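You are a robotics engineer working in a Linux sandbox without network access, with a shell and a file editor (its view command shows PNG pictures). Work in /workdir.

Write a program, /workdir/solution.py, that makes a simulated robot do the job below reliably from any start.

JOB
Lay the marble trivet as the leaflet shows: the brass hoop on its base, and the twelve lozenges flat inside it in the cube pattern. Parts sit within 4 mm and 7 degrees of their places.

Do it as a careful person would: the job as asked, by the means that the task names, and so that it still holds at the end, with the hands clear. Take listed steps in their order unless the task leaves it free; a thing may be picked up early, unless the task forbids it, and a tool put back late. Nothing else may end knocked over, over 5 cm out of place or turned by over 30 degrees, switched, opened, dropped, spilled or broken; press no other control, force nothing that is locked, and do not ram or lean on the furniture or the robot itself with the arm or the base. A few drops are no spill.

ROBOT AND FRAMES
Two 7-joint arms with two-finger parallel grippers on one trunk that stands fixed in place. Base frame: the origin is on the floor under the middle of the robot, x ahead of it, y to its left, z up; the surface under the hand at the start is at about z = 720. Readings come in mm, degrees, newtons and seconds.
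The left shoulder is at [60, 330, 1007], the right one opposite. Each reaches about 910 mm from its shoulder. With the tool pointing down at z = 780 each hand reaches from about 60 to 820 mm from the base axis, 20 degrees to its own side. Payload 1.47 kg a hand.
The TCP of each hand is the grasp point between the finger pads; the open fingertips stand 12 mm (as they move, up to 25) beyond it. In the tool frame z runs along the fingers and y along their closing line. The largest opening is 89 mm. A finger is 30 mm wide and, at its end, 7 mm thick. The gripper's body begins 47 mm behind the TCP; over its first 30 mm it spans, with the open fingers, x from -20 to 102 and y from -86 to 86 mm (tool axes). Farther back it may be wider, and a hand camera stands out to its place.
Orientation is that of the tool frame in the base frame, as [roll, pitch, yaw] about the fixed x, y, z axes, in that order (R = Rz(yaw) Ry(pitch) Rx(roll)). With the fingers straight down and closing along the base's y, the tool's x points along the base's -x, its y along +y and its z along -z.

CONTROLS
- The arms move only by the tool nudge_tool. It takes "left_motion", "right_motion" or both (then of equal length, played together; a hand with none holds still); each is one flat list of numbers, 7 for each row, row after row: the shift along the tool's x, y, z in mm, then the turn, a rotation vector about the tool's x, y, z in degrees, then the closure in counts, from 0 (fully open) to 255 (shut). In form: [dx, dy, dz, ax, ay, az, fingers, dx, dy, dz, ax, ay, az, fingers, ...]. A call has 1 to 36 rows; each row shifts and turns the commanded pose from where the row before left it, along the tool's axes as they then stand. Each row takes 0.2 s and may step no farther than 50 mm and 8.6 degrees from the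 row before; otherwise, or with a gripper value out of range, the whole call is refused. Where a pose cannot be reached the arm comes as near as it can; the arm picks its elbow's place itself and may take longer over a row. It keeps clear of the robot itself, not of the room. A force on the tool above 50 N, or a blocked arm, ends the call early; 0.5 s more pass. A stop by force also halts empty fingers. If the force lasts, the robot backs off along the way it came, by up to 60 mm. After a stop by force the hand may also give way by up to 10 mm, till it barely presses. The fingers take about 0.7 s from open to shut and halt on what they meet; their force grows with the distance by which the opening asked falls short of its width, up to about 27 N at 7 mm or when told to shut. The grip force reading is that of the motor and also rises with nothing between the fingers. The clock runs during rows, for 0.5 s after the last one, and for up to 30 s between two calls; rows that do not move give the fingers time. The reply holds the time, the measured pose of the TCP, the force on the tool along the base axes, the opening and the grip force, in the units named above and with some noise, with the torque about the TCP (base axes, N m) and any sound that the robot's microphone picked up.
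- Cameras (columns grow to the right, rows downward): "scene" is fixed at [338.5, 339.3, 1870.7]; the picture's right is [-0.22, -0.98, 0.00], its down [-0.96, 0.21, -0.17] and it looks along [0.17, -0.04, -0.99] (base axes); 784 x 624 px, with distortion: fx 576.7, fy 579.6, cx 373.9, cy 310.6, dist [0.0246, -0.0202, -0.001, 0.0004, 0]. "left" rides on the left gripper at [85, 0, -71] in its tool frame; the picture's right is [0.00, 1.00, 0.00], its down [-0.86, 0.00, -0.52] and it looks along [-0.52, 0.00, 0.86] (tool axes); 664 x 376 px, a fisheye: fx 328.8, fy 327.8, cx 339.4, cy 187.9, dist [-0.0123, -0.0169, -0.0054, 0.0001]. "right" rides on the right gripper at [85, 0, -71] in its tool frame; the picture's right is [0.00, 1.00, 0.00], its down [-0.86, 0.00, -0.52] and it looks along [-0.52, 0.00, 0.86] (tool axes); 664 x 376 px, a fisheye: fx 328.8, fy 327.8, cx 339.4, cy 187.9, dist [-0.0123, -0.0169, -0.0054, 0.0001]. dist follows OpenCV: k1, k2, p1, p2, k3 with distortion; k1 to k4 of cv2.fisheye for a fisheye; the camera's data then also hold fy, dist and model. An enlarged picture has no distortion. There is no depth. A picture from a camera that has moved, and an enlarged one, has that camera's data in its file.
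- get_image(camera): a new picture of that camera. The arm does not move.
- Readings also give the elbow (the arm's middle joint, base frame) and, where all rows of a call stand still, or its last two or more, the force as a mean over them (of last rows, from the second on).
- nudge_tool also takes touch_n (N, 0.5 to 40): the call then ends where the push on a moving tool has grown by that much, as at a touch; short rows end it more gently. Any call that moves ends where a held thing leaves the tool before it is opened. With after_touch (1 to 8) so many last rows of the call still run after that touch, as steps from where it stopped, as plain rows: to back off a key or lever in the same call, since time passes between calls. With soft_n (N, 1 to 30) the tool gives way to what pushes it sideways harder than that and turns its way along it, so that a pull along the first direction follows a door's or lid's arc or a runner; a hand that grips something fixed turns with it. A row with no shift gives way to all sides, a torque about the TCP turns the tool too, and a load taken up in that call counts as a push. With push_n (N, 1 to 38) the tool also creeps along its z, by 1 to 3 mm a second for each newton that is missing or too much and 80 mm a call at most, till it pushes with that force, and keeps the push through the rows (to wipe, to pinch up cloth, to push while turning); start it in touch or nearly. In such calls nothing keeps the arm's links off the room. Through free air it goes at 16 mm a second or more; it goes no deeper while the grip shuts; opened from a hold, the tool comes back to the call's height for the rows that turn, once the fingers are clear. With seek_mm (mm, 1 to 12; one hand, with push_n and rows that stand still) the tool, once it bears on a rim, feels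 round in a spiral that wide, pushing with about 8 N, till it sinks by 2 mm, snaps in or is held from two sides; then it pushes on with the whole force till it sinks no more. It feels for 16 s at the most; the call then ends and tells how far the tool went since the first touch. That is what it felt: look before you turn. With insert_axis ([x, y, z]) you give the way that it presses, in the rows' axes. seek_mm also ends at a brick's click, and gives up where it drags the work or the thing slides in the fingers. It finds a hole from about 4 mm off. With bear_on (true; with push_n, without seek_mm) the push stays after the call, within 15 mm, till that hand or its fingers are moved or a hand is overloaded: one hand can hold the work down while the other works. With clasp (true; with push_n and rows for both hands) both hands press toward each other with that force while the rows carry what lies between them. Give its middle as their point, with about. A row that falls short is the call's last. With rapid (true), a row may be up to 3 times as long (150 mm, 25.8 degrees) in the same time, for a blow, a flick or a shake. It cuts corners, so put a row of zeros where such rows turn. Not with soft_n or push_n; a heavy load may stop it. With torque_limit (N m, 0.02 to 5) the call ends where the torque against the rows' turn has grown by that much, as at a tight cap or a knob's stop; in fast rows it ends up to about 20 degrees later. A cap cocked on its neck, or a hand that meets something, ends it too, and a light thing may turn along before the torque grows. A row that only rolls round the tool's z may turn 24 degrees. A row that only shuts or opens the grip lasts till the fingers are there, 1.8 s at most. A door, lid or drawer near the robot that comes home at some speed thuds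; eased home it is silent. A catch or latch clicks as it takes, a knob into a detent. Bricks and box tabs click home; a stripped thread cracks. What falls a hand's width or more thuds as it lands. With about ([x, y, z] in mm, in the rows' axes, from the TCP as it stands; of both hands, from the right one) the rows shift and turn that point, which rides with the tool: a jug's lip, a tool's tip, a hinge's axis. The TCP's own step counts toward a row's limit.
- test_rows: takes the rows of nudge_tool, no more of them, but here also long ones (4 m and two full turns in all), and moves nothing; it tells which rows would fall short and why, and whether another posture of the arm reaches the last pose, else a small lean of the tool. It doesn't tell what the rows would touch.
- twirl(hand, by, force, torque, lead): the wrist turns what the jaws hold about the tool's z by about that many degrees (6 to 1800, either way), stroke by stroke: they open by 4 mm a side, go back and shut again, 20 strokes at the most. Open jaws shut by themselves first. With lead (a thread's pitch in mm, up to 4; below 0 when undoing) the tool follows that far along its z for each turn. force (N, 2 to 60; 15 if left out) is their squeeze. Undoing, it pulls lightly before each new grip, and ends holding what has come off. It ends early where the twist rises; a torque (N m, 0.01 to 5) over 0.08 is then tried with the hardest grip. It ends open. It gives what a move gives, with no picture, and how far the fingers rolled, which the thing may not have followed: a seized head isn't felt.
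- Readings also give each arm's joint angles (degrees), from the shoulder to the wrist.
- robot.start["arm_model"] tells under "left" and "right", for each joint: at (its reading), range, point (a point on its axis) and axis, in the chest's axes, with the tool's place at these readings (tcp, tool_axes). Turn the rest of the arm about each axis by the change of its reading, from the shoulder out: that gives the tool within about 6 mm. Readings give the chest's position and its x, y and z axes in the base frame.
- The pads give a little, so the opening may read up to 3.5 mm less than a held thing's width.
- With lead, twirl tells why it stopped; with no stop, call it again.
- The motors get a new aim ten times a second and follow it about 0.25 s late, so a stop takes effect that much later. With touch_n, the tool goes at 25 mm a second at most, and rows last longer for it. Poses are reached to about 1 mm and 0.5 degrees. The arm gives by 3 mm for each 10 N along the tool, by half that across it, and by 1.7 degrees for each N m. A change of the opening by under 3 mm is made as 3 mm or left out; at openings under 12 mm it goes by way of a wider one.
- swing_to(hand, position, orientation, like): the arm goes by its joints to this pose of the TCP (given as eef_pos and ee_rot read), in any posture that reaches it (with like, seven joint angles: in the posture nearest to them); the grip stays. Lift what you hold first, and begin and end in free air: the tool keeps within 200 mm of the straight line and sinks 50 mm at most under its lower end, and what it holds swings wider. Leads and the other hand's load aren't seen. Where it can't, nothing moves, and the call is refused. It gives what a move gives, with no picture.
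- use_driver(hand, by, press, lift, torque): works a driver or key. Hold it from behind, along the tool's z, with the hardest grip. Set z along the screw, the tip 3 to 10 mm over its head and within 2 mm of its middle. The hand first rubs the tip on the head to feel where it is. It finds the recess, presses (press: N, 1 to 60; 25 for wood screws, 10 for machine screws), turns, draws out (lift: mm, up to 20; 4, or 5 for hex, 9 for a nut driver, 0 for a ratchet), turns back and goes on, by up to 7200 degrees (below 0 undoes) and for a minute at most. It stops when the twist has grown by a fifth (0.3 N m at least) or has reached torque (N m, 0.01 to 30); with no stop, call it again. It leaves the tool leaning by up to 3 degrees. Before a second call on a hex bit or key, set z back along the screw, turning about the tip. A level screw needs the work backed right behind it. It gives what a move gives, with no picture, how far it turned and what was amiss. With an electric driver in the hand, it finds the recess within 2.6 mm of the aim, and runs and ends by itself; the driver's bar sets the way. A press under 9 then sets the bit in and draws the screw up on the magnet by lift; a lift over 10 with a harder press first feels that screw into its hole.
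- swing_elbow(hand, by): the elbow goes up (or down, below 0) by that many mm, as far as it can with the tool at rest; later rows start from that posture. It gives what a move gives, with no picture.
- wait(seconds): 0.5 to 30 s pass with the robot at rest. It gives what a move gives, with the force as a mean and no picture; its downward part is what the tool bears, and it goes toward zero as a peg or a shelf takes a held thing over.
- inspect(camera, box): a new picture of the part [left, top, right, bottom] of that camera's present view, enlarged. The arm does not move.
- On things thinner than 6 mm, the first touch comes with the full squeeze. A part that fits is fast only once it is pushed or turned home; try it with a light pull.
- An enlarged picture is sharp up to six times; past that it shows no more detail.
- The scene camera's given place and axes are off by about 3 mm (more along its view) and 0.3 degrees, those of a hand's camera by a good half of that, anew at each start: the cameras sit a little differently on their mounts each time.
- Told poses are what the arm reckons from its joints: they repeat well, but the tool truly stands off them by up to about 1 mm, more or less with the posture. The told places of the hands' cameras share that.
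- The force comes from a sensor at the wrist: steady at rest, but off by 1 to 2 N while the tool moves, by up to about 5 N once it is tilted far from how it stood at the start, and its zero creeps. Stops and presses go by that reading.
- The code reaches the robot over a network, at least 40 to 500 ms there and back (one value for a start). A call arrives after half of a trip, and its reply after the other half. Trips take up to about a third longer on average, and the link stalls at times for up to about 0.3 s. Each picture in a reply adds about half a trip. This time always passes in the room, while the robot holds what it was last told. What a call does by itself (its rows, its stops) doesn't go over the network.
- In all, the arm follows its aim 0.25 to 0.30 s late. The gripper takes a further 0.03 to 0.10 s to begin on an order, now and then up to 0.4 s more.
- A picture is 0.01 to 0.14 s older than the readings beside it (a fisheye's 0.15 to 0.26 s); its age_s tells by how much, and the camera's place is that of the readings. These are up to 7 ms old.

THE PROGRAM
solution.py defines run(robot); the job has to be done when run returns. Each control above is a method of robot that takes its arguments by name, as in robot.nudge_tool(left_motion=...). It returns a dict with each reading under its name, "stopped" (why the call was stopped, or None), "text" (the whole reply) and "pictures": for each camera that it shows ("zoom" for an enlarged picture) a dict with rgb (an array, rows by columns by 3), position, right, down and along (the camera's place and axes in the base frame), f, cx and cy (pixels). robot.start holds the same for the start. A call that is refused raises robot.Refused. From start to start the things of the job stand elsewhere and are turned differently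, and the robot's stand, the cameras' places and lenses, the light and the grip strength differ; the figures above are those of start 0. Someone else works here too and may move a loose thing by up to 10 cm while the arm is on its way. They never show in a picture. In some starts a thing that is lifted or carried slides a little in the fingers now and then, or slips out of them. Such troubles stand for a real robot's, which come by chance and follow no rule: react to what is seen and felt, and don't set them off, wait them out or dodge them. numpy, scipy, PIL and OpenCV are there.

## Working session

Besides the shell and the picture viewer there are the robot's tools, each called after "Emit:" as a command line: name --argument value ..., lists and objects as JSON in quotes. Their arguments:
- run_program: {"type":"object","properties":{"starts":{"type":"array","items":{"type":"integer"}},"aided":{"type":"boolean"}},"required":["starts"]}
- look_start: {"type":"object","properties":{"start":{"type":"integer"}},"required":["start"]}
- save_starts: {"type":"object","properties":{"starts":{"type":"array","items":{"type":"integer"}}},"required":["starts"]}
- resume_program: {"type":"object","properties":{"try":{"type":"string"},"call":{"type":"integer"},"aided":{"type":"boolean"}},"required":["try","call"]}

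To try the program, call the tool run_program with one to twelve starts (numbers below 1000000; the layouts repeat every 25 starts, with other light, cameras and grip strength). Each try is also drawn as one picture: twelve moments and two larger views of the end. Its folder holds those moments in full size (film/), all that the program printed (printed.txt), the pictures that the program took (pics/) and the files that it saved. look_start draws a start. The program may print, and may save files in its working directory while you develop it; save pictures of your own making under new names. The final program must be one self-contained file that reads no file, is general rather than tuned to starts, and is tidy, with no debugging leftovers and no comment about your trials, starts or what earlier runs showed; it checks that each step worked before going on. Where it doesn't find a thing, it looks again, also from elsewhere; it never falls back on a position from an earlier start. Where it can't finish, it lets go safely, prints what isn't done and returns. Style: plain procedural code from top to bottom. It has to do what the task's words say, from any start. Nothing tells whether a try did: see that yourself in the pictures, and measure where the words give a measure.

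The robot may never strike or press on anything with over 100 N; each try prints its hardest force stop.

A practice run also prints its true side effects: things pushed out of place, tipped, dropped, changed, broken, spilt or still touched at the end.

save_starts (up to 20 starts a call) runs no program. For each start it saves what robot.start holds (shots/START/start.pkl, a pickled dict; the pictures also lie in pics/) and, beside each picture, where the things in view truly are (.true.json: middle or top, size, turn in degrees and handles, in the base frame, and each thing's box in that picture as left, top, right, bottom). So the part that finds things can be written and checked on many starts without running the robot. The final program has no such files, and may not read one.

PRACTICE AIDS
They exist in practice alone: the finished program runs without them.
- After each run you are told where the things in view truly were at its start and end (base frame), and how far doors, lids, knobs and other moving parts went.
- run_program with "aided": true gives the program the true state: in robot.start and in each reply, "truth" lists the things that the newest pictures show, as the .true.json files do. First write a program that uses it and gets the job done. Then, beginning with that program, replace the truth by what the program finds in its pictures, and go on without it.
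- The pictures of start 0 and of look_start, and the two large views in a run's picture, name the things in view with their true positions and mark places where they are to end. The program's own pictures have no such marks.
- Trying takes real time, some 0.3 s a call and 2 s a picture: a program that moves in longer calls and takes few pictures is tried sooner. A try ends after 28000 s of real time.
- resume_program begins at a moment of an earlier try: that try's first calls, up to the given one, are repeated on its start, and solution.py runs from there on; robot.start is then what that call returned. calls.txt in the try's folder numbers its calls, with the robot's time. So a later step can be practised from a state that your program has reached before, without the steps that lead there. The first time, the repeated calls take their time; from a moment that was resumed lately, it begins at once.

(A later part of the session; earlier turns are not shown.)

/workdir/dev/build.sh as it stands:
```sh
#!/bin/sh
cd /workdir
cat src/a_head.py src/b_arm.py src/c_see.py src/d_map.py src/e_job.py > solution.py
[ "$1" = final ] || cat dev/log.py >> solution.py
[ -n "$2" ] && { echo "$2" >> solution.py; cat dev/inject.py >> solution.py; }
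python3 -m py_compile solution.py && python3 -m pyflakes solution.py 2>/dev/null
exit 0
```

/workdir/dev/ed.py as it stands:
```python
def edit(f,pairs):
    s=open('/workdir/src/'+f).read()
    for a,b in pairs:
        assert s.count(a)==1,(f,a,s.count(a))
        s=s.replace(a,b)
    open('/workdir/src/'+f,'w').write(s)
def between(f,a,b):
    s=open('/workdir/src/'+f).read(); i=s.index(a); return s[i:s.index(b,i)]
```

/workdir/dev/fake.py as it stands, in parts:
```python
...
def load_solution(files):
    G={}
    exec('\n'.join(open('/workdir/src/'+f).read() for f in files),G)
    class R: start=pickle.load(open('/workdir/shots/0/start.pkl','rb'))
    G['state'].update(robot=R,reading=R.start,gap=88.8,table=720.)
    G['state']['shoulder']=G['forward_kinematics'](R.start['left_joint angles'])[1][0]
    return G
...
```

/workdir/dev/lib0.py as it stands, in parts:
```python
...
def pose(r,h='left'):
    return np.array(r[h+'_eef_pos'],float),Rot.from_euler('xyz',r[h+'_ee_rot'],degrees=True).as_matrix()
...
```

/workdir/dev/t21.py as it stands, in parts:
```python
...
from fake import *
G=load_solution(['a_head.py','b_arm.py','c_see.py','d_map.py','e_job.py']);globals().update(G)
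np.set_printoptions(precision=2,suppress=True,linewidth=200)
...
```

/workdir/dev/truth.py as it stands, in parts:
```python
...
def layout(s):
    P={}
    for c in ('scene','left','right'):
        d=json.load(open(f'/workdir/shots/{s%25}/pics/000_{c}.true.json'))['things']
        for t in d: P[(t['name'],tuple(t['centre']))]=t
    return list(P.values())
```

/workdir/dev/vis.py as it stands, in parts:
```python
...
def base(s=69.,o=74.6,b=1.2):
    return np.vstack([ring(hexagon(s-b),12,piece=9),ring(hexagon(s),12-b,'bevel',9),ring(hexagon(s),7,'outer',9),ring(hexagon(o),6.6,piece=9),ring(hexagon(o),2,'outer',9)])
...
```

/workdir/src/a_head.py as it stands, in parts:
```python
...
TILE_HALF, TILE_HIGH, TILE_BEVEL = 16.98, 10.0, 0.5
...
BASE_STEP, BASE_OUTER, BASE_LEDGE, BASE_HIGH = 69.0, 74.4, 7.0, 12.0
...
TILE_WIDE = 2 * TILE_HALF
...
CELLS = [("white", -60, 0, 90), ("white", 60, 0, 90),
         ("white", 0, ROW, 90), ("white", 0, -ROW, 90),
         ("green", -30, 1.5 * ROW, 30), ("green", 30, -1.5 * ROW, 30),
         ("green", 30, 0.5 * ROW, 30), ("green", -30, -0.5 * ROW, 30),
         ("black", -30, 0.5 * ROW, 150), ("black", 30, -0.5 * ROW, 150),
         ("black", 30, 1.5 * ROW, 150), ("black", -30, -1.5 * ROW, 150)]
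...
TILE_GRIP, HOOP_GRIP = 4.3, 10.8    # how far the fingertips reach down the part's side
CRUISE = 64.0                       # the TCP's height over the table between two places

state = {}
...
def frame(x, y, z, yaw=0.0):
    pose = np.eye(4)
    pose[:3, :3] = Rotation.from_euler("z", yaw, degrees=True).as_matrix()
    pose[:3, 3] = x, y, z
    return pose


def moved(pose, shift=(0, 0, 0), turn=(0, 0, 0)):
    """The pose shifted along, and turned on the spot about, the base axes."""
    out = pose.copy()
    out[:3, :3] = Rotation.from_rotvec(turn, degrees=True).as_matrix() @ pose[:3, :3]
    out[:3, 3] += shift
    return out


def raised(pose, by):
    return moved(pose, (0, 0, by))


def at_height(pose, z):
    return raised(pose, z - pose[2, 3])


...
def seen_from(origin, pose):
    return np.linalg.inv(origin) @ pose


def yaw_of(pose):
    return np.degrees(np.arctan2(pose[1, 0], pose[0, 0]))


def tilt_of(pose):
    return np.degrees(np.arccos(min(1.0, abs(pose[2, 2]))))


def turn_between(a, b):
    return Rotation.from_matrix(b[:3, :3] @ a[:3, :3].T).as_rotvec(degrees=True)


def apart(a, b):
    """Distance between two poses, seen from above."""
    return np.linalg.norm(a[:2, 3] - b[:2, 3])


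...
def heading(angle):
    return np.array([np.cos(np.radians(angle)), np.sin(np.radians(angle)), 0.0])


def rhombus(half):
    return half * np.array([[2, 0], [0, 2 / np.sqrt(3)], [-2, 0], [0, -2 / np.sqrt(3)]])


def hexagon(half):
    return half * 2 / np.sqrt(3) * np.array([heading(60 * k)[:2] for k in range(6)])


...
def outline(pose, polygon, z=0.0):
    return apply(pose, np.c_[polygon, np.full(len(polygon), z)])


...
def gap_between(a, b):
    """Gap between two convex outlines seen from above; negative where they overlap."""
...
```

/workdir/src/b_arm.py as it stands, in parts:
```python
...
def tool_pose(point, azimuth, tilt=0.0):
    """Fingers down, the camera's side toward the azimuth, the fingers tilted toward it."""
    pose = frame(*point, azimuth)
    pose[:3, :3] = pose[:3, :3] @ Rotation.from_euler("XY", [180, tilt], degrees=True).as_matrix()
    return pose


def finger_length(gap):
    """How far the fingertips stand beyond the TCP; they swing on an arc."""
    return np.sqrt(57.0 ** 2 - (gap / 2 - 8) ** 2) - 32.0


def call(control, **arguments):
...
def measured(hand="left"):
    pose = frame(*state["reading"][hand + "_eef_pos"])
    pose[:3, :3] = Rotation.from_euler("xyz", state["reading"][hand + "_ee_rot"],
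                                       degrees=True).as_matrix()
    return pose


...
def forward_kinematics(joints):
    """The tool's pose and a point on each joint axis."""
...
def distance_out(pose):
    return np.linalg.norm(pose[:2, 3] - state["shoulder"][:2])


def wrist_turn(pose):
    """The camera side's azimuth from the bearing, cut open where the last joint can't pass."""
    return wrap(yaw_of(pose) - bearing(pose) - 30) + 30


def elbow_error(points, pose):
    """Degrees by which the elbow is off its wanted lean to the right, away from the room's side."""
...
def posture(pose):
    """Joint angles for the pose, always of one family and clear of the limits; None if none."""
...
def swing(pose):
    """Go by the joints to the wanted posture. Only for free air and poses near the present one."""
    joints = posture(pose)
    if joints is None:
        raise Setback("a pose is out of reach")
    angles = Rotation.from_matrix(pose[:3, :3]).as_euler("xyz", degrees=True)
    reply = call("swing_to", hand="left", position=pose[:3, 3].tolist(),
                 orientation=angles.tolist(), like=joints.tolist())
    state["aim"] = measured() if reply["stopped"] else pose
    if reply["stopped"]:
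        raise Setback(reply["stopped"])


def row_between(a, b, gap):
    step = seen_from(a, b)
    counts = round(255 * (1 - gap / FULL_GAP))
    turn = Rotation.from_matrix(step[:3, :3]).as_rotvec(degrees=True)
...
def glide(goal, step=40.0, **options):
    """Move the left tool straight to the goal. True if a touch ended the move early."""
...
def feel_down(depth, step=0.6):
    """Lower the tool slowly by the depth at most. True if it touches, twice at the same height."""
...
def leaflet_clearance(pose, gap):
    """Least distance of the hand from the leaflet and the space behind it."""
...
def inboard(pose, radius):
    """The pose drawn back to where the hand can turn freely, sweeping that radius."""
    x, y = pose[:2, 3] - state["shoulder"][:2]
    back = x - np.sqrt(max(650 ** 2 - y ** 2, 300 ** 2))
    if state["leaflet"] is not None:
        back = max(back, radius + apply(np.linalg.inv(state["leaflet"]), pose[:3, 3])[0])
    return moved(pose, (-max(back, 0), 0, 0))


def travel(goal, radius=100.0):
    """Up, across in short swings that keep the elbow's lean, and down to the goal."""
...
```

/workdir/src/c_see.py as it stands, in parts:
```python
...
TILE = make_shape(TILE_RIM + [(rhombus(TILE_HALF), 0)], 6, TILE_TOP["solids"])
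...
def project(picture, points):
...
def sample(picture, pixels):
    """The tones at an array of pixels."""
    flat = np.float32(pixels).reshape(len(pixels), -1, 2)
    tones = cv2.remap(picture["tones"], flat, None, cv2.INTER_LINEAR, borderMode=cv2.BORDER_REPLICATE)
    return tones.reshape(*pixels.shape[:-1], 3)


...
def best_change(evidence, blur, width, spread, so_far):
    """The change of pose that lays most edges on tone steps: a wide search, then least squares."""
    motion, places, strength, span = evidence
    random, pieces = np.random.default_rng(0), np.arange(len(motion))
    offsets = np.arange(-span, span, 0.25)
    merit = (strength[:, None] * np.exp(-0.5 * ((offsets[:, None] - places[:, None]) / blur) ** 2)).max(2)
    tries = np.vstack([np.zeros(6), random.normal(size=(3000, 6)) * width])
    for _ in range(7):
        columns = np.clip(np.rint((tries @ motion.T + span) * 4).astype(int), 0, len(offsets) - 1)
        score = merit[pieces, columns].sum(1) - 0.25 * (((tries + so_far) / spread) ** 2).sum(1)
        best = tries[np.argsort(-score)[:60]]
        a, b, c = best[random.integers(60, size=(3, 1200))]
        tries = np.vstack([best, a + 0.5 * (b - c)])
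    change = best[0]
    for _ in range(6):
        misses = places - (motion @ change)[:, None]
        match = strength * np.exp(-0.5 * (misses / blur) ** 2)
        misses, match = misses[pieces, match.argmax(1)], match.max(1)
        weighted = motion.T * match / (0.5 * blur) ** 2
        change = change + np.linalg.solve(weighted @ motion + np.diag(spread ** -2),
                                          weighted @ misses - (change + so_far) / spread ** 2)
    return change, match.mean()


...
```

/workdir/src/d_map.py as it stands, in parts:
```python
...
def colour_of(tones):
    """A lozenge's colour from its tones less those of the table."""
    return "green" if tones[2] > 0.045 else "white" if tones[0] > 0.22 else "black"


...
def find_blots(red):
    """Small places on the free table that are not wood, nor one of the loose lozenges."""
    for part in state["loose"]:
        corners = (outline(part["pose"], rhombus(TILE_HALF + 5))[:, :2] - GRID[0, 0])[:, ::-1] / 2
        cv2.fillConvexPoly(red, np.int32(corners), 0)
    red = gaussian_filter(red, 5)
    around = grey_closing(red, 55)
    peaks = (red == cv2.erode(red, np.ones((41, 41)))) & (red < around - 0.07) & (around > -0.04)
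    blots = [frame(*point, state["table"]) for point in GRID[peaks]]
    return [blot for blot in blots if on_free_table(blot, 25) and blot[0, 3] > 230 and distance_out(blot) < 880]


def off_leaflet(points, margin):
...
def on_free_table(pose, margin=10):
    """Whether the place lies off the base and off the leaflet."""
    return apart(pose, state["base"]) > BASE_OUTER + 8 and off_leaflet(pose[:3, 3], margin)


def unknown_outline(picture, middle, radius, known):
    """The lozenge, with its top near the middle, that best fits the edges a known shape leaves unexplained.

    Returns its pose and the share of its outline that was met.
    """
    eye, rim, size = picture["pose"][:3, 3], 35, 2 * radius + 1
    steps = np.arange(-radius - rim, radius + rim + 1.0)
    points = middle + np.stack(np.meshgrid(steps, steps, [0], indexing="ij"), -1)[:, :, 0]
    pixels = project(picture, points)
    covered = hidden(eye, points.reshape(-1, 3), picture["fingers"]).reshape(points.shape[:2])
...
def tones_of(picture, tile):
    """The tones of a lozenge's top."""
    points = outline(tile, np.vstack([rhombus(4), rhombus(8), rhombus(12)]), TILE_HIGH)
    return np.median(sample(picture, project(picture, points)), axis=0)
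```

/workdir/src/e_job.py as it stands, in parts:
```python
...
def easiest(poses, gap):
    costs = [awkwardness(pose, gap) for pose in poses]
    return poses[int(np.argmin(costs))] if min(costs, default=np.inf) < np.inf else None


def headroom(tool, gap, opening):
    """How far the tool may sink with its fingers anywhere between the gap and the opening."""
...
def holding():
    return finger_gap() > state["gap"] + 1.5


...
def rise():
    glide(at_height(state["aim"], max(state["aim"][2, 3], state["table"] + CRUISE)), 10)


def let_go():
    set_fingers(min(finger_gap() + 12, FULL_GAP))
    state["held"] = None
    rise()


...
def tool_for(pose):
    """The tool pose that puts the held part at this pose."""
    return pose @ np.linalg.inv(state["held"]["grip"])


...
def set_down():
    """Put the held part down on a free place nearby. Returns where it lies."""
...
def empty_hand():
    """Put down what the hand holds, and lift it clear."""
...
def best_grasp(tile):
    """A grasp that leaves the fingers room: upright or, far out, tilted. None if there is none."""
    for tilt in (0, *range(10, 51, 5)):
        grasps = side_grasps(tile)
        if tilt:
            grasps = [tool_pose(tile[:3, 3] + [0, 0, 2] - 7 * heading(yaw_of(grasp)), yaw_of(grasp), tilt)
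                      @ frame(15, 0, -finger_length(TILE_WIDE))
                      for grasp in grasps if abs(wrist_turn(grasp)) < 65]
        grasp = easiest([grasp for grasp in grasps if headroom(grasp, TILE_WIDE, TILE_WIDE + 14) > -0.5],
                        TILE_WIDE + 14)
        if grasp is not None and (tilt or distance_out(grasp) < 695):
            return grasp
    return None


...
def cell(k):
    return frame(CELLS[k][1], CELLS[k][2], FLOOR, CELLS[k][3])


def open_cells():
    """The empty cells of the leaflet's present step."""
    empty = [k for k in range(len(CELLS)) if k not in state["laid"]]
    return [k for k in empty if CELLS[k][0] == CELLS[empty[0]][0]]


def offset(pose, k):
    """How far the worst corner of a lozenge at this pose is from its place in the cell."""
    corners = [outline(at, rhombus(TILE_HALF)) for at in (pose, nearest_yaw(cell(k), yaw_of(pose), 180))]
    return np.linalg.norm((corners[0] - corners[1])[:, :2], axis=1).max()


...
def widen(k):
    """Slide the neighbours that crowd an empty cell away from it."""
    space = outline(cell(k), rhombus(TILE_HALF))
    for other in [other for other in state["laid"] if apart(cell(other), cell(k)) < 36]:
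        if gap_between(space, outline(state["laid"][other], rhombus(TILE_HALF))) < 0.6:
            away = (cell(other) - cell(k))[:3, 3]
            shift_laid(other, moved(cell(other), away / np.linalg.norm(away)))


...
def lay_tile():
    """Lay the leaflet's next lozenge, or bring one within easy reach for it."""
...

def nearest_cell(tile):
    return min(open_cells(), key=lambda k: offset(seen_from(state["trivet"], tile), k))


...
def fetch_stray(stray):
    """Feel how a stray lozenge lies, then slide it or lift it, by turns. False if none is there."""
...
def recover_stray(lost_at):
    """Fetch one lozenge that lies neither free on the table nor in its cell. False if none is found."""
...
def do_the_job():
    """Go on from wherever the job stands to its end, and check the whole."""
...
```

```bash
cd /workdir; python3 - <<'E'
exec(open('dev/ed.py').read())
edit('c_see.py',[
('''    merit = (strength[:, None] * np.exp(-0.5 * ((offsets[:, None] - places[:, None]) / blur) ** 2)).max(2)
''','''    nearness = np.exp(-0.5 * ((offsets[:, None] - places[:, None]) / blur) ** 2)
    merit = (strength[:, None] * nearness).max(2)
''')])
edit('d_map.py',[
('''    return [blot for blot in blots if on_free_table(blot, 25) and blot[0, 3] > 230 and distance_out(blot) < 880]
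''','''    return [blot for blot in blots
            if on_free_table(blot, 25) and blot[0, 3] > 230 and distance_out(blot) < 880]
'''),
('"""The lozenge, with its top near the middle, that best fits the edges a known shape leaves unexplained.',
 '"""The lozenge near the middle that best fits the edges which the known shape leaves unexplained.')])
E
sed -n '272,275p;463,466p;472,475p;496,499p;509,514p' src/e_job.py; sed -n '556,$p' src/e_job.py
```

```text
        grasps = side_grasps(tile)
        if tilt:
            grasps = [tool_pose(tile[:3, 3] + [0, 0, 2] - 7 * heading(yaw_of(grasp)), yaw_of(grasp), tilt)
                      @ frame(15, 0, -finger_length(TILE_WIDE))
    measure_trivet(picture, 0.5)
    measure_laid(picture, [k], 1)
    measure_laid(picture, [other for other in state["laid"] if 0 < apart(cell(other), cell(k)) < 36], 0.6)
    straighten()
    white, green, black = np.reshape(tones, (3, 4, 3))
    return (green[:, 2].min() > np.r_[white, black][:, 2].max()
            and white[:, 0].min() > np.median(black[:, 0]) and black[:, 0].max() < np.median(white[:, 0]))

    set_fingers(54)
    travel(raised(grasp, 14))
    if feel_down(min(headroom(state["aim"], 30, 54), state["aim"][2, 3] - finger_length(30) - lowest), 1.5):
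        glide(raised(state["aim"], 2))
    """Whether a lozenge seen flat in the hoop has room there, and the colour of the present step."""
    space = outline(seen_from(state["trivet"], tile), rhombus(TILE_HALF - 2.5))
    table = project(picture, outline(state["trivet"], np.vstack([hexagon(90), hexagon(100)]), -BASE_LEDGE))
    table = np.median(sample(picture, table[in_frame(picture, table)]), axis=0)
    return (all(gap_between(space, outline(pose, rhombus(TILE_HALF))) > 0 for pose in state["laid"].values())
            and colour_of(tones_of(picture, tile) - table) == CELLS[open_cells()[0]][0])

def recover_stray(lost_at):
    """Fetch one lozenge that lies neither free on the table nor in its cell. False if none is found."""
    places = [(raised(state["trivet"], FLOOR), 115)] + [(blot, 50) for blot in state["blots"]]
    for place, radius in sorted(places, key=lambda entry: apart(entry[0], lost_at))[:4]:
        stray = find_stray(place, radius)
        if stray is not None and fetch_stray(stray):
            return True
    return any(fetch_stray(state["trivet"] @ cell(k)) for k in open_cells())


# ---------------------------------------------------------------- the job

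def take_stock():
    """With an empty hand, find out where everything lies, and set right what a setback left."""
    lost_at = state["aim"]
    empty_hand()
    for tries_left in range(5, -1, -1):
        survey()
        if not state["calibrated"]:
            calibrate()
        if state["trivet"] is None:
            return
        inspect_trivet()
        if min(colour_counts()) >= 4:
            state["fetches"] = 0
            break
        if not (tries_left and recover_stray(lost_at)):
            break
    straighten()
    if state["crowded"] is not None:
        k, state["crowded"] = state["crowded"], None
        widen(k)


def do_the_job():
    """Go on from wherever the job stands to its end, and check the whole."""
    if not state["ready"]:
        get_ready()
        state["ready"] = True
    take_stock()
    if state["trivet"] is None:
        lay_hoop()
    for step in range(4 * len(CELLS)):
        if len(state["laid"]) == len(CELLS):
            return colours_are_right(inspect_trivet())
        lay_tile()
    raise Setback("the lozenges can't be brought within reach")


def run(robot):
    state.update(robot=robot, reading=robot.start, gap=FULL_GAP, table=720.0, surveys=0, held=None,
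                 leaflet=None, base=None, hoop=None, trivet=None, loose=[], blots=[], laid={},
                 calibrated=False, crowded=None, doubtful=None, fetches=0, ready=False)
    state["shoulder"] = forward_kinematics(robot.start["left_joint angles"])[1][0]
    state["aim"] = measured()
    state["camera mount"] = seen_from(measured(), camera_pose(robot.start["pictures"]["left"]))
    state["camera error"] = np.zeros(3)
    done, most_laid, in_vain = None, 0, 0
    while done is None and in_vain < 10:
        try:
            done = do_the_job()
        except Setback as setback:
            print("Setback:", setback)
            in_vain = 0 if len(state["laid"]) > most_laid else in_vain + 1
            most_laid = max(most_laid, len(state["laid"]))
    for attempt in range(3):
        try:
            empty_hand()
            travel(at_height(inboard(state["aim"], 100), state["table"] + 220))
            break
        except Setback as setback:
            print("Setback:", setback)
    if done:
        print("The trivet is laid.")
    elif done is not None:
        print("Not done: all cells are filled, but their colours don't look like the leaflet's.")
    else:
        print("Not done:", "the hoop is not on the base," * (state["trivet"] is None),
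              len(CELLS) - len(state["laid"]), "lozenges are not laid.")
```

```bash
cd /workdir; python3 - <<'E'
exec(open('dev/ed.py').read())
edit('e_job.py',[
('''            grasps = [tool_pose(tile[:3, 3] + [0, 0, 2] - 7 * heading(yaw_of(grasp)), yaw_of(grasp), tilt)
                      @ frame(15, 0, -finger_length(TILE_WIDE))
                      for grasp in grasps if abs(wrist_turn(grasp)) < 65]
''','''            azimuths = [yaw_of(grasp) for grasp in grasps if abs(wrist_turn(grasp)) < 65]
            grasps = [tool_pose(tile[:3, 3] + [0, 0, 2] - 7 * heading(azimuth), azimuth, tilt)
                      @ frame(15, 0, -finger_length(TILE_WIDE)) for azimuth in azimuths]
'''),
('''[other for other in state["laid"] if 0 < apart(cell(other), cell(k)) < 36], 0.6)''','laid_neighbours(k), 0.6)'),
('''[other for other in state["laid"] if apart(cell(other), cell(k)) < 36]:''','laid_neighbours(k):'),
('''def offset(pose, k):''','''def laid_neighbours(k):
    return [other for other in state["laid"] if 0 < apart(cell(other), cell(k)) < 36]


def offset(pose, k):'''),
('''            and white[:, 0].min() > np.median(black[:, 0]) and black[:, 0].max() < np.median(white[:, 0]))
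''','''            and white[:, 0].min() > np.median(black[:, 0])
            and black[:, 0].max() < np.median(white[:, 0]))
'''),
('''    if feel_down(min(headroom(state["aim"], 30, 54), state["aim"][2, 3] - finger_length(30) - lowest), 1.5):
''','''    depth = min(headroom(state["aim"], 30, 54), state["aim"][2, 3] - finger_length(30) - lowest)
    if feel_down(depth, 1.5):
'''),
(between('e_job.py','    table = project(picture, outline(state["trivet"], np.vstack','def nearest_cell'),
'''    around = outline(state["trivet"], np.vstack([hexagon(90), hexagon(100)]), -BASE_LEDGE)
    table = np.median(sample(picture, project(picture, around)), axis=0)
    gaps = [gap_between(space, outline(pose, rhombus(TILE_HALF))) for pose in state["laid"].values()]
    colour = colour_of(tones_of(picture, tile) - table)
    return min(gaps, default=1) > 0 and colour == CELLS[open_cells()[0]][0]


'''),
('''    lost_at = state["aim"]
    empty_hand()
    for tries_left in range(5, -1, -1):
''','''    lost_at, tries_left = state["aim"], 6
    empty_hand()
    while True:
'''),
('''        if not (tries_left and recover_stray(lost_at)):
            break
''','''        if tries_left <= 0:
            break
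        tries_left -= 1 if recover_stray(lost_at) else 3
'''),
('''    return any(fetch_stray(state["trivet"] @ cell(k)) for k in open_cells())
''','''    return any(fetch_stray(state["trivet"] @ cell(k)) for k in open_cells())
'''),
('''            done = do_the_job()
        except Setback as setback:''','''            done = do_the_job()
        except (Setback, ValueError, cv2.error) as setback:'''),
])
E
dev/build.sh dev
```

```text
(no output)
```

Emit:
run_program --starts '[100,101,102,107,108,109]'

```text
start 100: the program ran to its end; ended at 871 s after 618 calls; force stops 0; side effects: tv stone is still touched; picture: runs/025_start100/film.png
truly, at the start (base frame, mm): brass hoop middle [416.0, 569.0, 726.0], turned 109.0 degrees; marble lozenge middle [654.0, -98.0, 725.0], turned -159.0 degrees; marble lozenge middle [500.0, 91.0, 725.0], turned 40.0 degrees; marble lozenge middle [825.0, -52.0, 725.0], turned 25.0 degrees; marble lozenge middle [484.0, 198.0, 725.0], turned 87.0 degrees; marble lozenge middle [599.0, 179.0, 725.0], turned 11.0 degrees; marble lozenge middle [747.0, 503.0, 725.0], turned -76.0 degrees; marble lozenge middle [608.0, -7.0, 725.0], turned -14.0 degrees; marble lozenge middle [735.0, 241.0, 725.0], turned -38.0 degrees; marble lozenge middle [715.0, 120.0, 725.0], turned -71.0 degrees; marble lozenge middle [598.0, 664.0, 725.0], turned -65.0 degrees; marble lozenge middle [595.0, 98.0, 725.0], turned -89.0 degrees; marble lozenge middle [723.0, 13.0, 725.0], turned -172.0 degrees; trivet base middle [605.0, 330.0, 726.0], turned -90.0 degrees
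truly, at the end (base frame, mm): brass hoop middle [605.0, 330.0, 733.0], turned 90.0 degrees; marble lozenge middle [589.0, 361.0, 737.0], turned 120.0 degrees; marble lozenge middle [606.0, 270.0, 737.0], turned 0.0 degrees; marble lozenge middle [598.0, -52.0, 759.0], turned 26.0 degrees; marble lozenge middle [658.0, 361.0, 737.0], turned 120.0 degrees; marble lozenge middle [606.0, 391.0, 737.0], turned -1.0 degrees; marble lozenge middle [589.0, 300.0, 737.0], turned 61.0 degrees; marble lozenge middle [571.0, 331.0, 737.0], turned 0.0 degrees; marble lozenge middle [624.0, 361.0, 737.0], turned -119.0 degrees; marble lozenge middle [554.0, 300.0, 737.0], turned -60.0 degrees; marble lozenge middle [640.0, 331.0, 737.0], turned -180.0 degrees; marble lozenge middle [658.0, 301.0, 737.0], turned -120.0 degrees; marble lozenge middle [623.0, 301.0, 737.0], turned 120.0 degrees; trivet base middle [605.0, 330.0, 726.0], turned -90.0 degrees
Setback: the hoop is not where it was seen
Setback: swing_to was refused: it found no way there; nothing moved
Setback: swing_to was refused: it found no way there; nothing moved
Setback: swing_to was refused: it found no way there; nothing moved
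Setback: swing_to was refused: it found no way there; nothing moved
Setback: swing_to was refused: it found no way there; nothing moved
Setback: swing_to was refused: it found no way there; nothing moved
Setback: swing_to was refused: it found no way there; nothing moved
Setback: swing_to was refused: it found no way there; nothing moved
Setback: swing_to was refused: it found no way there; nothing moved
Setback: swing_to was refused: it found no way there; nothing moved
Setback: swing_to was refused: it found no way there; nothing moved
Setback: swing_to was refused: it found no way there; nothing moved
Setback: swing_to was refused: it found no way there; nothing moved
Setback: swing_to was refused: it found no way there; nothing moved
Not done:  1 lozenges are not laid.

start 101: the program ran to its end; ended at 1102 s after 657 calls; force stops 0; side effects: none; picture: runs/025_start101/film.png
truly, at the start (base frame, mm): brass hoop middle [577.0, 591.0, 726.0], turned -71.0 degrees; marble lozenge middle [696.0, -68.0, 725.0], turned 159.0 degrees; marble lozenge middle [441.0, 276.0, 725.0], turned -66.0 degrees; marble lozenge middle [469.0, -10.0, 725.0], turned 26.0 degrees; marble lozenge middle [381.0, 154.0, 725.0], turned -24.0 degrees; marble lozenge middle [719.0, 155.0, 725.0], turned 167.0 degrees; marble lozenge middle [810.0, 680.0, 725.0], turned 10.0 degrees; marble lozenge middle [521.0, 158.0, 725.0], turned 110.0 degrees; marble lozenge middle [731.0, 322.0, 725.0], turned -108.0 degrees; marble lozenge middle [582.0, 31.0, 725.0], turned 99.0 degrees; marble lozenge middle [722.0, 534.0, 725.0], turned -90.0 degrees; marble lozenge middle [678.0, 43.0, 725.0], turned 34.0 degrees; marble lozenge middle [581.0, -80.0, 725.0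], turned -162.0 degrees; trivet base middle [605.0, 330.0, 726.0], turned -90.0 degrees
truly, at the end (base frame, mm): brass hoop middle [605.0, 330.0, 733.0], turned -90.0 degrees; marble lozenge middle [623.0, 300.0, 737.0], turned 120.0 degrees; marble lozenge middle [606.0, 390.0, 737.0], turned 180.0 degrees; marble lozenge middle [658.0, 300.0, 737.0], turned 60.0 degrees; marble lozenge middle [657.0, 360.0, 737.0], turned -61.0 degrees; marble lozenge middle [640.0, 330.0, 737.0], turned 179.0 degrees; marble lozenge middle [552.0, 360.0, 737.0], turned 61.0 degrees; marble lozenge middle [605.0, 270.0, 737.0], turned -180.0 degrees; marble lozenge middle [623.0, 360.0, 737.0], turned -121.0 degrees; marble lozenge middle [554.0, 301.0, 737.0], turned 120.0 degrees; marble lozenge middle [570.0, 330.0, 737.0], turned 180.0 degrees; marble lozenge middle [588.0, 301.0, 737.0], turned 59.0 degrees; marble lozenge middle [587.0, 361.0, 737.0], turned -59.0 degrees; trivet base middle [605.0, 330.0, 726.0], turned -90.0 degrees; leaflet middle [888.0, 285.0, 853.0], turned -91.0 degrees
Setback: stopped (left hand): the held thing left the tool; the commanded pose is now the measured one
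The trivet is laid.

start 102: the program ran to its end; ended at 786 s after 585 calls; force stops 0; side effects: none; picture: runs/025_start102/film.png
truly, at the start (base frame, mm): brass hoop middle [570.0, 532.0, 726.0], turned -105.0 degrees; marble lozenge middle [424.0, -40.0, 725.0], turned 84.0 degrees; marble lozenge middle [522.0, 63.0, 725.0], turned 87.0 degrees; marble lozenge middle [752.0, -23.0, 725.0], turned -16.0 degrees; marble lozenge middle [462.0, 155.0, 725.0], turned -7.0 degrees; marble lozenge middle [703.0, 66.0, 725.0], turned -87.0 degrees; marble lozenge middle [730.0, 474.0, 725.0], turned -138.0 degrees; marble lozenge middle [634.0, -43.0, 725.0], turned 84.0 degrees; marble lozenge middle [732.0, 372.0, 725.0], turned 108.0 degrees; marble lozenge middle [627.0, 181.0, 725.0], turned -88.0 degrees; marble lozenge middle [745.0, 639.0, 725.0], turned -57.0 degrees; marble lozenge middle [726.0, 168.0, 725.0], turned -131.0 degrees; marble lozenge middle [447.0, 304.0, 725.0], turned 88.0 degrees; trivet base middle [605.0, 330.0, 726.0], turned -90.0 degrees
truly, at the end (base frame, mm): brass hoop middle [606.0, 330.0, 733.0], turned -150.0 degrees; marble lozenge middle [588.0, 360.0, 737.0], turned 120.0 degrees; marble lozenge middle [606.0, 389.0, 737.0], turned 0.0 degrees; marble lozenge middle [554.0, 361.0, 737.0], turned 59.0 degrees; marble lozenge middle [624.0, 300.0, 737.0], turned -61.0 degrees; marble lozenge middle [606.0, 270.0, 737.0], turned -180.0 degrees; marble lozenge middle [589.0, 301.0, 737.0], turned -121.0 degrees; marble lozenge middle [571.0, 330.0, 737.0], turned 0.0 degrees; marble lozenge middle [623.0, 360.0, 737.0], turned 60.0 degrees; marble lozenge middle [658.0, 361.0, 737.0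], turned -60.0 degrees; marble lozenge middle [641.0, 331.0, 737.0], turned 1.0 degrees; marble lozenge middle [658.0, 301.0, 737.0], turned -119.0 degrees; marble lozenge middle [554.0, 299.0, 737.0], turned 121.0 degrees; trivet base middle [605.0, 330.0, 726.0], turned -90.0 degrees; leaflet middle [893.0, 329.0, 853.0], turned -89.0 degrees
The trivet is laid.

start 107: the program ran to its end; ended at 937 s after 612 calls; force stops 0; side effects: none; picture: runs/025_start107/film.png
truly, at the start (base frame, mm): brass hoop middle [432.0, 608.0, 726.0], turned 78.0 degrees; marble lozenge middle [727.0, 68.0, 725.0], turned 168.0 degrees; marble lozenge middle [513.0, 170.0, 725.0], turned 175.0 degrees; marble lozenge middle [622.0, -92.0, 725.0], turned 104.0 degrees; marble lozenge middle [465.0, 306.0, 725.0], turned 21.0 degrees; marble lozenge middle [520.0, 75.0, 725.0], turned -85.0 degrees; marble lozenge middle [670.0, 570.0, 725.0], turned 5.0 degrees; marble lozenge middle [533.0, -82.0, 725.0], turned 96.0 degrees; marble lozenge middle [660.0, 151.0, 725.0], turned -86.0 degrees; marble lozenge middle [591.0, 6.0, 725.0], turned 91.0 degrees; marble lozenge middle [778.0, 593.0, 725.0], turned -103.0 degrees; marble lozenge middle [727.0, 467.0, 725.0], turned 169.0 degrees; marble lozenge middle [733.0, 167.0, 725.0], turned 117.0 degrees; trivet base middle [605.0, 330.0, 726.0], turned -90.0 degrees
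truly, at the end (base frame, mm): brass hoop middle [606.0, 330.0, 733.0], turned 30.0 degrees; marble lozenge middle [624.0, 299.0, 737.0], turned -60.0 degrees; marble lozenge middle [606.0, 390.0, 737.0], turned 180.0 degrees; marble lozenge middle [554.0, 360.0, 737.0], turned -121.0 degrees; marble lozenge middle [658.0, 359.0, 737.0], turned -60.0 degrees; marble lozenge middle [606.0, 269.0, 737.0], turned -180.0 degrees; marble lozenge middle [658.0, 301.0, 737.0], turned 61.0 degrees; marble lozenge middle [572.0, 330.0, 737.0], turned 180.0 degrees; marble lozenge middle [590.0, 300.0, 737.0], turned -120.0 degrees; marble lozenge middle [589.0, 359.0, 737.0], turned 120.0 degrees; marble lozenge middle [640.0, 330.0, 737.0], turned -179.0 degrees; marble lozenge middle [624.0, 360.0, 737.0], turned 60.0 degrees; marble lozenge middle [554.0, 301.0, 737.0], turned 120.0 degrees; trivet base middle [605.0, 330.0, 726.0], turned -90.0 degrees; leaflet middle [889.0, 310.0, 853.0], turned -90.0 degrees
The trivet is laid.

start 108: the program ran to its end; ended at 980 s after 678 calls; force stops 0; side effects: none; picture: runs/025_start108/film.png
truly, at the start (base frame, mm): brass hoop middle [594.0, 604.0, 726.0], turned -9.0 degrees; marble lozenge middle [626.0, -61.0, 725.0], turned -15.0 degrees; marble lozenge middle [586.0, 178.0, 725.0], turned 91.0 degrees; marble lozenge middle [420.0, 86.0, 725.0], turned 52.0 degrees; marble lozenge middle [691.0, 54.0, 725.0], turned -90.0 degrees; marble lozenge middle [499.0, 250.0, 725.0], turned -4.0 degrees; marble lozenge middle [762.0, 484.0, 725.0], turned 139.0 degrees; marble lozenge middle [526.0, -100.0, 725.0], turned 11.0 degrees; marble lozenge middle [793.0, 347.0, 725.0], turned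 -117.0 degrees; marble lozenge middle [511.0, 87.0, 725.0], turned -4.0 degrees; marble lozenge middle [757.0, 614.0, 725.0], turned 178.0 degrees; marble lozenge middle [530.0, 377.0, 725.0], turned 86.0 degrees; marble lozenge middle [772.0, -4.0, 725.0], turned 42.0 degrees; trivet base middle [655.0, 330.0, 726.0], turned -90.0 degrees
truly, at the end (base frame, mm): brass hoop middle [655.0, 330.0, 733.0], turned -30.0 degrees; marble lozenge middle [639.0, 359.0, 737.0], turned -60.0 degrees; marble lozenge middle [656.0, 389.0, 737.0], turned -1.0 degrees; marble lozenge middle [605.0, 360.0, 737.0], turned 60.0 degrees; marble lozenge middle [708.0, 360.0, 737.0], turned -60.0 degrees; marble lozenge middle [656.0, 270.0, 737.0], turned -1.0 degrees; marble lozenge middle [707.0, 301.0, 737.0], turned -121.0 degrees; marble lozenge middle [622.0, 329.0, 737.0], turned 0.0 degrees; marble lozenge middle [639.0, 299.0, 737.0], turned -119.0 degrees; marble lozenge middle [604.0, 299.0, 737.0], turned -59.0 degrees; marble lozenge middle [690.0, 330.0, 737.0], turned -180.0 degrees; marble lozenge middle [673.0, 360.0, 737.0], turned 60.0 degrees; marble lozenge middle [673.0, 300.0, 737.0], turned -61.0 degrees; trivet base middle [655.0, 330.0, 726.0], turned -90.0 degrees; leaflet middle [939.0, 310.0, 853.0], turned -90.0 degrees
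Setback: the hoop is not where it was seen
The trivet is laid.

start 109: the program ran to its end; ended at 749 s after 613 calls; force stops 0; side effects: none; picture: runs/025_start109/film.png
truly, at the start (base frame, mm): brass hoop middle [526.0, 635.0, 726.0], turned -41.0 degrees; marble lozenge middle [592.0, -68.0, 725.0], turned 37.0 degrees; marble lozenge middle [702.0, -90.0, 725.0], turned -32.0 degrees; marble lozenge middle [422.0, -61.0, 725.0], turned -101.0 degrees; marble lozenge middle [420.0, 208.0, 725.0], turned -138.0 degrees; marble lozenge middle [422.0, 452.0, 725.0], turned 166.0 degrees; marble lozenge middle [804.0, 590.0, 725.0], turned -174.0 degrees; marble lozenge middle [542.0, 56.0, 725.0], turned -5.0 degrees; marble lozenge middle [737.0, 325.0, 725.0], turned 168.0 degrees; marble lozenge middle [709.0, 68.0, 725.0], turned -158.0 degrees; marble lozenge middle [719.0, 737.0, 725.0], turned -114.0 degrees; marble lozenge middle [662.0, 191.0, 725.0], turned -101.0 degrees; marble lozenge middle [580.0, 182.0, 725.0], turned -172.0 degrees; trivet base middle [605.0, 330.0, 726.0], turned -90.0 degrees
truly, at the end (base frame, mm): brass hoop middle [606.0, 330.0, 733.0], turned -90.0 degrees; marble lozenge middle [589.0, 360.0, 737.0], turned 119.0 degrees; marble lozenge middle [572.0, 330.0, 737.0], turned 0.0 degrees; marble lozenge middle [554.0, 360.0, 737.0], turned 60.0 degrees; marble lozenge middle [553.0, 301.0, 737.0], turned -60.0 degrees; marble lozenge middle [606.0, 390.0, 737.0], turned 180.0 degrees; marble lozenge middle [658.0, 300.0, 737.0], turned -119.0 degrees; marble lozenge middle [606.0, 269.0, 737.0], turned 0.0 degrees; marble lozenge middle [623.0, 360.0, 737.0], turned 61.0 degrees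; marble lozenge middle [624.0, 300.0, 737.0], turned 119.0 degrees; marble lozenge middle [641.0, 330.0, 737.0], turned -179.0 degrees; marble lozenge middle [590.0, 300.0, 737.0], turned -121.0 degrees; marble lozenge middle [658.0, 360.0, 737.0], turned 120.0 degrees; trivet base middle [605.0, 330.0, 726.0], turned -90.0 degrees; leaflet middle [892.0, 288.0, 853.0], turned -92.0 degrees
The trivet is laid.
```

```bash
cd /workdir; grep -n "SETBACK" runs/025_start100/log.txt | sed -n 2,3p | cut -c1-150; n=$(grep -n "refused" runs/025_start100/log.txt | head -1 | cut -d: -f1); sed -n "$((n-9)),$((n+8))p" runs/025_start100/log.txt | cut -c1-190; tail -22 runs/025_start100/calls.txt | cut -c1-80 | head -12; python3 -c "
import cv2,glob
f=sorted(glob.glob('runs/025_start100/film/*'))[-1]; im=cv2.imread(f); print(im.shape); cv2.imwrite('dev/a.png',cv2.resize(im,None,fx=640/im.shape[1],fy=640/im.shape[1]))"
```

```text
511:[592 p67 845s] SETBACK in set_down swing_to was refused: it found no way there; nothing moved
512:[592 p67 845s] SETBACK in lay_tile swing_to was refused: it found no way there; nothing moved
[577 p66 822s] fit measure_laid TOP (641.12 330.67 731.98 yaw 0.88 tilt 0.00) d [ 1.16 -0.37  0.  ] [-0.    0.    0.53] share 0.55
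[577 p66 822s] fit measure_laid TOP (624.54 300.99 731.98 yaw -60.84 tilt 0.00) d [0.82 0.02 0.  ] [-0.    0.   -0.18] share 0.63
[577 p66 822s] << measure_laid {0: ([-0.21,  0.45, -0.13]), 1: ([-0.05, -0.98, -0.1 ]), 2: ([0.03, 0.23, 0.72]), 3: ([-0.35,  0.39, -0.51]), 4: ([-0.68,  0.11, -0.28]), 5: ([-0.24,  1.12, -1
[577 p66 822s] >> lay_tile
[585 p67 834s] fit take_tile TILE (824.28 -52.40 720.01 yaw 25.32 tilt 0.00) d [ 4.28 -4.4   0.03] [-0.    0.    5.32] share 0.78
[585 p67 834s] >> take (813.20 -51.49 750.26 yaw -4.68 tilt 40.00) 47.96 (31.46, 36.96)
[587 p67 838s] settled in 0 [ 0.    0.49 -0.06] [ 0.01  0.1  -0.22]
[589 p67 841s] << take (34.0, 21.9, [0.0, -0.04, -0.02])
[589 p67 841s] >> set_down
[592 p67 845s] SETBACK in set_down swing_to was refused: it found no way there; nothing moved
[592 p67 845s] SETBACK in lay_tile swing_to was refused: it found no way there; nothing moved
[592 p67 845s] >> take_stock
[593 p67 847s] >> set_down
[594 p67 847s] SETBACK in set_down swing_to was refused: it found no way there; nothing moved
[594 p67 847s] SETBACK in take_stock swing_to was refused: it found no way there; nothing moved
[594 p67 847s] >> take_stock
[595 p67 849s] >> set_down
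[596 p67 849s] SETBACK in set_down swing_to was refused: it found no way there; nothing moved
583 832.9 s swing_to
584 834.2 s wait
585 834.5 s inspect
586 835.8 s nudge_tool
587 837.6 s nudge_tool
588 839.4 s nudge_tool
589 841.0 s nudge_tool
590 843.1 s swing_to
591 844.8 s swing_to
592 846.8 s wait
593 848.7 s wait
594 850.8 s wait
(400, 640, 3)
```

View /workdir/dev/a.png

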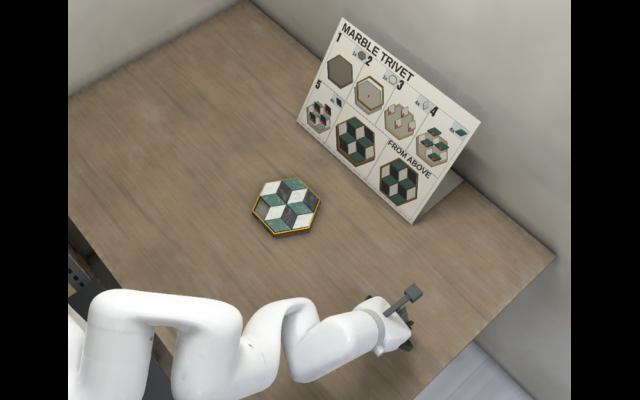

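```bash
cd /workdir; cat > dev/t22.py <<'E'
import sys;sys.path.insert(0,'/workdir/dev')
from fake import *
G=load_solution(['a_head.py','b_arm.py','c_see.py','d_map.py','e_job.py']);globals().update(G)
np.set_printoptions(precision=1,suppress=True,linewidth=200)
state.update(leaflet=frame(795,310,720,0),base=frame(605,330,720,30),loose=[],blots=[],trivet=None)
grasp=tool_pose((813.2,-51.5,750.3),-4.68,40); tile=frame(824.28,-52.4,720,25.32)
state['held']={'shape':TILE,'grip':seen_from(grasp,tile)}
state['aim']=at_height(grasp,784)
def sw(p):
    j=posture(p); print(p[:3,3],round(yaw_of(p),1),round(tilt_of(p),1),j, round(elbow_error(forward_kinematics(j)[1],p),1)); state['aim']=p
G['swing']=sw; G['glide']=lambda g,*a,**k: state.update(aim=g); G['feel_down']=lambda *a:0; G['let_go']=lambda:0
sw(state['aim']); set_down()
print(state['robot'].start['arm_model']['left']['range'])
E
python3 dev/t22.py; grep -h "refused" runs/0*/printed.txt | sort | uniq -c
```

```text
[813.2 -51.5 784. ] -4.7 40.0 [ 37.3  79.  -22.1  39.3   0.1  28.1  35. ] -0.0
[699.7 -51.5 784. ] -4.7 40.0 [ 64.5  61.3 -38.5  86.6  28.9   9.5  20.7] 14.0
[586.2 -51.5 784. ] -4.7 40.0 [ 83.   51.8 -43.2 111.   32.6   0.9  23.2] 16.7
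[625.1  35.  784. ] -26.9 40.0 [ 64.5  43.8 -34.  106.  112.5  11.1 -89.5] 1.4
[[-175.0, 175.0], [-116.0, 118.0], [-175.0, 175.0], [-3.0, 181.0], [-175.0, 175.0], [-95.0, 178.0], [-175.0, 175.0]]
     14 Setback: swing_to was refused: it found no way there; nothing moved
```

```bash
cd /workdir; cat dev/truth.py | head -20; cat > dev/t23.py <<'E'
import sys;sys.path.insert(0,'/workdir/dev')
from fake import *
from truth import layout
G=load_solution(['a_head.py','b_arm.py','c_see.py','d_map.py','e_job.py']);globals().update(G)
np.set_printoptions(precision=0,suppress=True,linewidth=200)
R={}
def sw(p):
    j=posture(p)
    if j is None: R['none']+=1; state['aim']=p; return
    if j[5]<R['j6']: R['j6']=j[5]; R['at']=(p[:2,3],round(tilt_of(p)))
    if R['last'] is not None: R['jump']=np.maximum(R['jump'],abs(j-R['last']))
    R['clear']=min(R['clear'],leaflet_clearance(p,state['gap']))
    R['last']=j; state['aim']=p
def gl(g,*a,**k):
    state['aim']=g; return False
def fd(d,*a):
    state['aim']=raised(state['aim'],-(d-6)); return True
def tt(tile,grasp):
    state['gap']=70; travel(raised(grasp,34)); state['aim']=grasp; state['held']={'shape':TILE,'grip':seen_from(grasp,tile)}; state['gap']=34; rise()
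    R['ev'].append('t%d'%round(tilt_of(grasp)) if tilt_of(grasp)>1 else '')
_sl=slide
def sl(*a,**k):
    R['ev'].append('d%d'%round(tilt_of(state['aim']))); _sl(*a,**k)
def ins(k):
    over=easiest([at_height(tool_for(state["trivet"]@cell(k)@frame(0,0,0,t)),784) for t in (0,180)],TILE_WIDE); travel(over)
G.update(swing=sw,glide=gl,feel_down=fd,take_tile=tt,slide=sl,insert_tile=ins,set_fingers=lambda g:state.update(gap=g),measured=lambda *a:state['aim'],finger_gap=lambda:state['gap'],
  press_home=lambda k:True,look_at=lambda *a:None,measure_trivet=lambda *a:None,measure_laid=lambda *a:None,straighten=lambda:None)
order='gwbgwbwbgwbg';names=dict(g='green',w='white',b='black')
for s in map(int,sys.argv[1:]):
    L=layout(s); base=[t for t in L if 'base' in t['name']][0]; T=[t for t in L if 'lozenge' in t['name']]; lf=[t for t in L if 'leaflet' in t['name']]
    key=[k for k in T[0] if 'turn' in k or 'yaw' in k][0]
    B=frame(*base['centre'][:2],720,-90)
    leaf=frame(lf[0]['centre'][0]-95,lf[0]['centre'][1],720,lf[0][key]+90) if lf else frame(B[0,3]+188,B[1,3]-15,720)
    state.update(leaflet=leaf,base=B,trivet=raised(B,7),laid={},blots=[],held=None,gap=70,aim=tool_pose((600,330,784),90),
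      loose=[dict(colour=names[c],pose=frame(*t['centre'][:2],720,t[key]+90)) for c,t in zip(order,T)])
    R.update(j6=999,jump=np.zeros(7),last=None,ev=[],none=0,clear=999)
    try:
        for n in range(48):
            if len(state['laid'])==12: break
            lay_tile()
    except Setback as e: print('SETBACK',e)
    print(s,len(T),len(state['laid']),' '.join(e for e in R['ev'] if e),'| j6 %.0f'%R['j6'],R['at'],'jump',R['jump'][[0,2,4]],'none',R['none'],'clear %.0f'%R['clear'],flush=True)
E
time python3 dev/t23.py 0 5 24; grep -m1 "take_tile TILE" runs/025_start102/log.txt | cut -c1-100
```

```text
import json,numpy as np
def layout(s):
    P={}
    for c in ('scene','left','right'):
        d=json.load(open(f'/workdir/shots/{s%25}/pics/000_{c}.true.json'))['things']
        for t in d: P[(t['name'],tuple(t['centre']))]=t
    return list(P.values())
0 12 12 t10 t10 t10 t40 | j6 11 (array([625.,  35.]), 40) jump [23. 15. 70.] none 0 clear 21
5 12 12 t35 t15 | j6 27 (array([657., 567.]), 35) jump [24. 17. 32.] none 0 clear 17
24 12 12 t40 t15 | j6 20 (array([680., 727.]), 40) jump [31. 16. 36.] none 0 clear 63
[84 p14 118s] fit take_tile TILE (522.15 63.01 720.58 yaw 87.43 tilt 0.00) d [ 0.15 -0.99 -0.01] [-0
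real	0m33.912s
user	0m34.040s
sys	0m0.052s
```

```bash
cd /workdir; python3 - <<'E'
exec(open('dev/ed.py').read())
edit('a_head.py',[('''CRUISE = 64.0 ''','''MOST_TILT = 30                      # tilted more than this, the wrist comes straight near the body
CRUISE = 64.0 ''')])
edit('b_arm.py',[
('''    return moved(pose, (-max(back, 0), 0, 0))
''','''    upright = turn_between(pose, tool_pose(pose[:3, 3], yaw_of(pose)))
    return moved(pose, (-max(back, 0), 0, 0), upright * (1 - MOST_TILT / max(tilt_of(pose), MOST_TILT)))
'''),
('''    reply = call("swing_to", hand="left", position=pose[:3, 3].tolist(),
                 orientation=angles.tolist(), like=joints.tolist())
''','''    try:
        reply = call("swing_to", hand="left", position=pose[:3, 3].tolist(),
                     orientation=angles.tolist(), like=joints.tolist())
    except Setback:
        glide(pose, 20)
        if np.linalg.norm((measured() - pose)[:3, 3]) > 6:
            state["aim"] = measured()
            raise
        return
'''),
('"""Go by the joints to the wanted posture. Only for free air and poses near the present one."""',
 '"""Go to a near pose in free air: by the joints to the wanted posture or, if refused, straight."""'),
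])
edit('e_job.py',[
('for tilt in (0, *range(10, 51, 5)):','for tilt in (0, *range(10, MOST_TILT + 1, 5)):'),
('''        try:
            empty_hand()
            travel(at_height(inboard(state["aim"], 100), state["table"] + 220))
            break
        except Setback as setback:
            print("Setback:", setback)
''','''        try:
            if attempt and holding():
                feel_down(state["aim"][2, 3] - state["table"] - 15, 1.5)
                let_go()
            empty_hand()
            travel(at_height(inboard(state["aim"], 100), state["table"] + 220))
            break
        except Setback as setback:
            print("Setback:", setback)
'''),
])
E
(python3 dev/t23.py $(seq 0 12) > dev/o1.txt &  python3 dev/t23.py $(seq 13 24) > dev/o2.txt; wait); cat dev/o1.txt dev/o2.txt | sed 's/array//; s/ 12 12//'
```

```text
0 t10 t10 t10 d50 t25 | j6 6 (([816., -50.]), 50) jump [29. 17. 69.] none 0 clear 21
1 t15 d40 t25 | j6 25 (([695., 657.]), 35) jump [33. 14. 32.] none 0 clear 34
2 t10 t15 t25 | j6 24 (([632.,  32.]), 25) jump [27. 18. 21.] none 0 clear 34
3 t10 t20 d50 t25 | j6 10 (([842., 650.]), 50) jump [42. 29. 44.] none 0 clear 21
4 d40 t30 t10 t10 d30 t20 | j6 17 (([604., -25.]), 30) jump [31. 20. 36.] none 0 clear 31
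5 d40 t20 t15 | j6 35 (([636.,  90.]), 15) jump [24. 17. 16.] none 0 clear 20
6 d50 t30 d30 t20 t10 | j6 17 (([557., -88.]), 30) jump [27. 20. 25.] none 0 clear -3
7 t15 t10 t10 | j6 38 (([578., 104.]), 10) jump [24. 14. 15.] none 0 clear 24
8 t15 t20 t10 t10 | j6 30 (([618.,  -4.]), 20) jump [23. 14. 16.] none 0 clear 22
9 t20 t30 t10 d30 t15 | j6 20 (([615.,  33.]), 30) jump [26. 15. 39.] none 0 clear 16
10 t10 t25 | j6 20 (([603., -27.]), 25) jump [26. 21. 20.] none 0 clear 32
11 t10 | j6 40 (([417.,  84.]), 0) jump [37. 19. 12.] none 0 clear 20
12 d30 t15 t10 d40 t25 | j6 17 (([645.,  46.]), 30) jump [41. 24. 34.] none 0 clear 10
13 t20 t20 d40 t25 t10 t10 | j6 13 (([622.,   4.]), 30) jump [28. 13. 34.] none 0 clear 37
14 t10 t15 t10 t10 d40 t25 | j6 27 (([673., 711.]), 35) jump [30. 13. 36.] none 0 clear 21
15 t20 t10 t10 t30 | j6 16 (([615.,   3.]), 30) jump [34. 18. 30.] none 0 clear 30
16 t25 | j6 22 (([590., -46.]), 25) jump [29. 17. 24.] none 0 clear 28
17 t10 t10 | j6 40 (([419.,  76.]), 0) jump [34. 23. 14.] none 0 clear 26
18 t15 t10 | j6 40 (([419., 116.]), 0) jump [42. 23. 14.] none 0 clear 20
19 t10 t30 | j6 14 (([572., -70.]), 30) jump [27. 17. 27.] none 0 clear 31
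20 t20 t10 | j6 35 (([518.,  43.]), 10) jump [29. 15. 16.] none 0 clear 30
21 t10 t10 t30 | j6 19 (([659.,  92.]), 30) jump [32. 19. 45.] none 0 clear 28
22 t15 t10 t10 d40 t20 | j6 16 (([680., -24.]), 35) jump [36. 18. 31.] none 0 clear 35
23 t30 t10 | j6 31 (([644., 598.]), 30) jump [29. 14. 22.] none 0 clear 21
24 d40 t25 t15 | j6 26 (([790., 733.]), 40) jump [31. 16. 32.] none 0 clear 65
```

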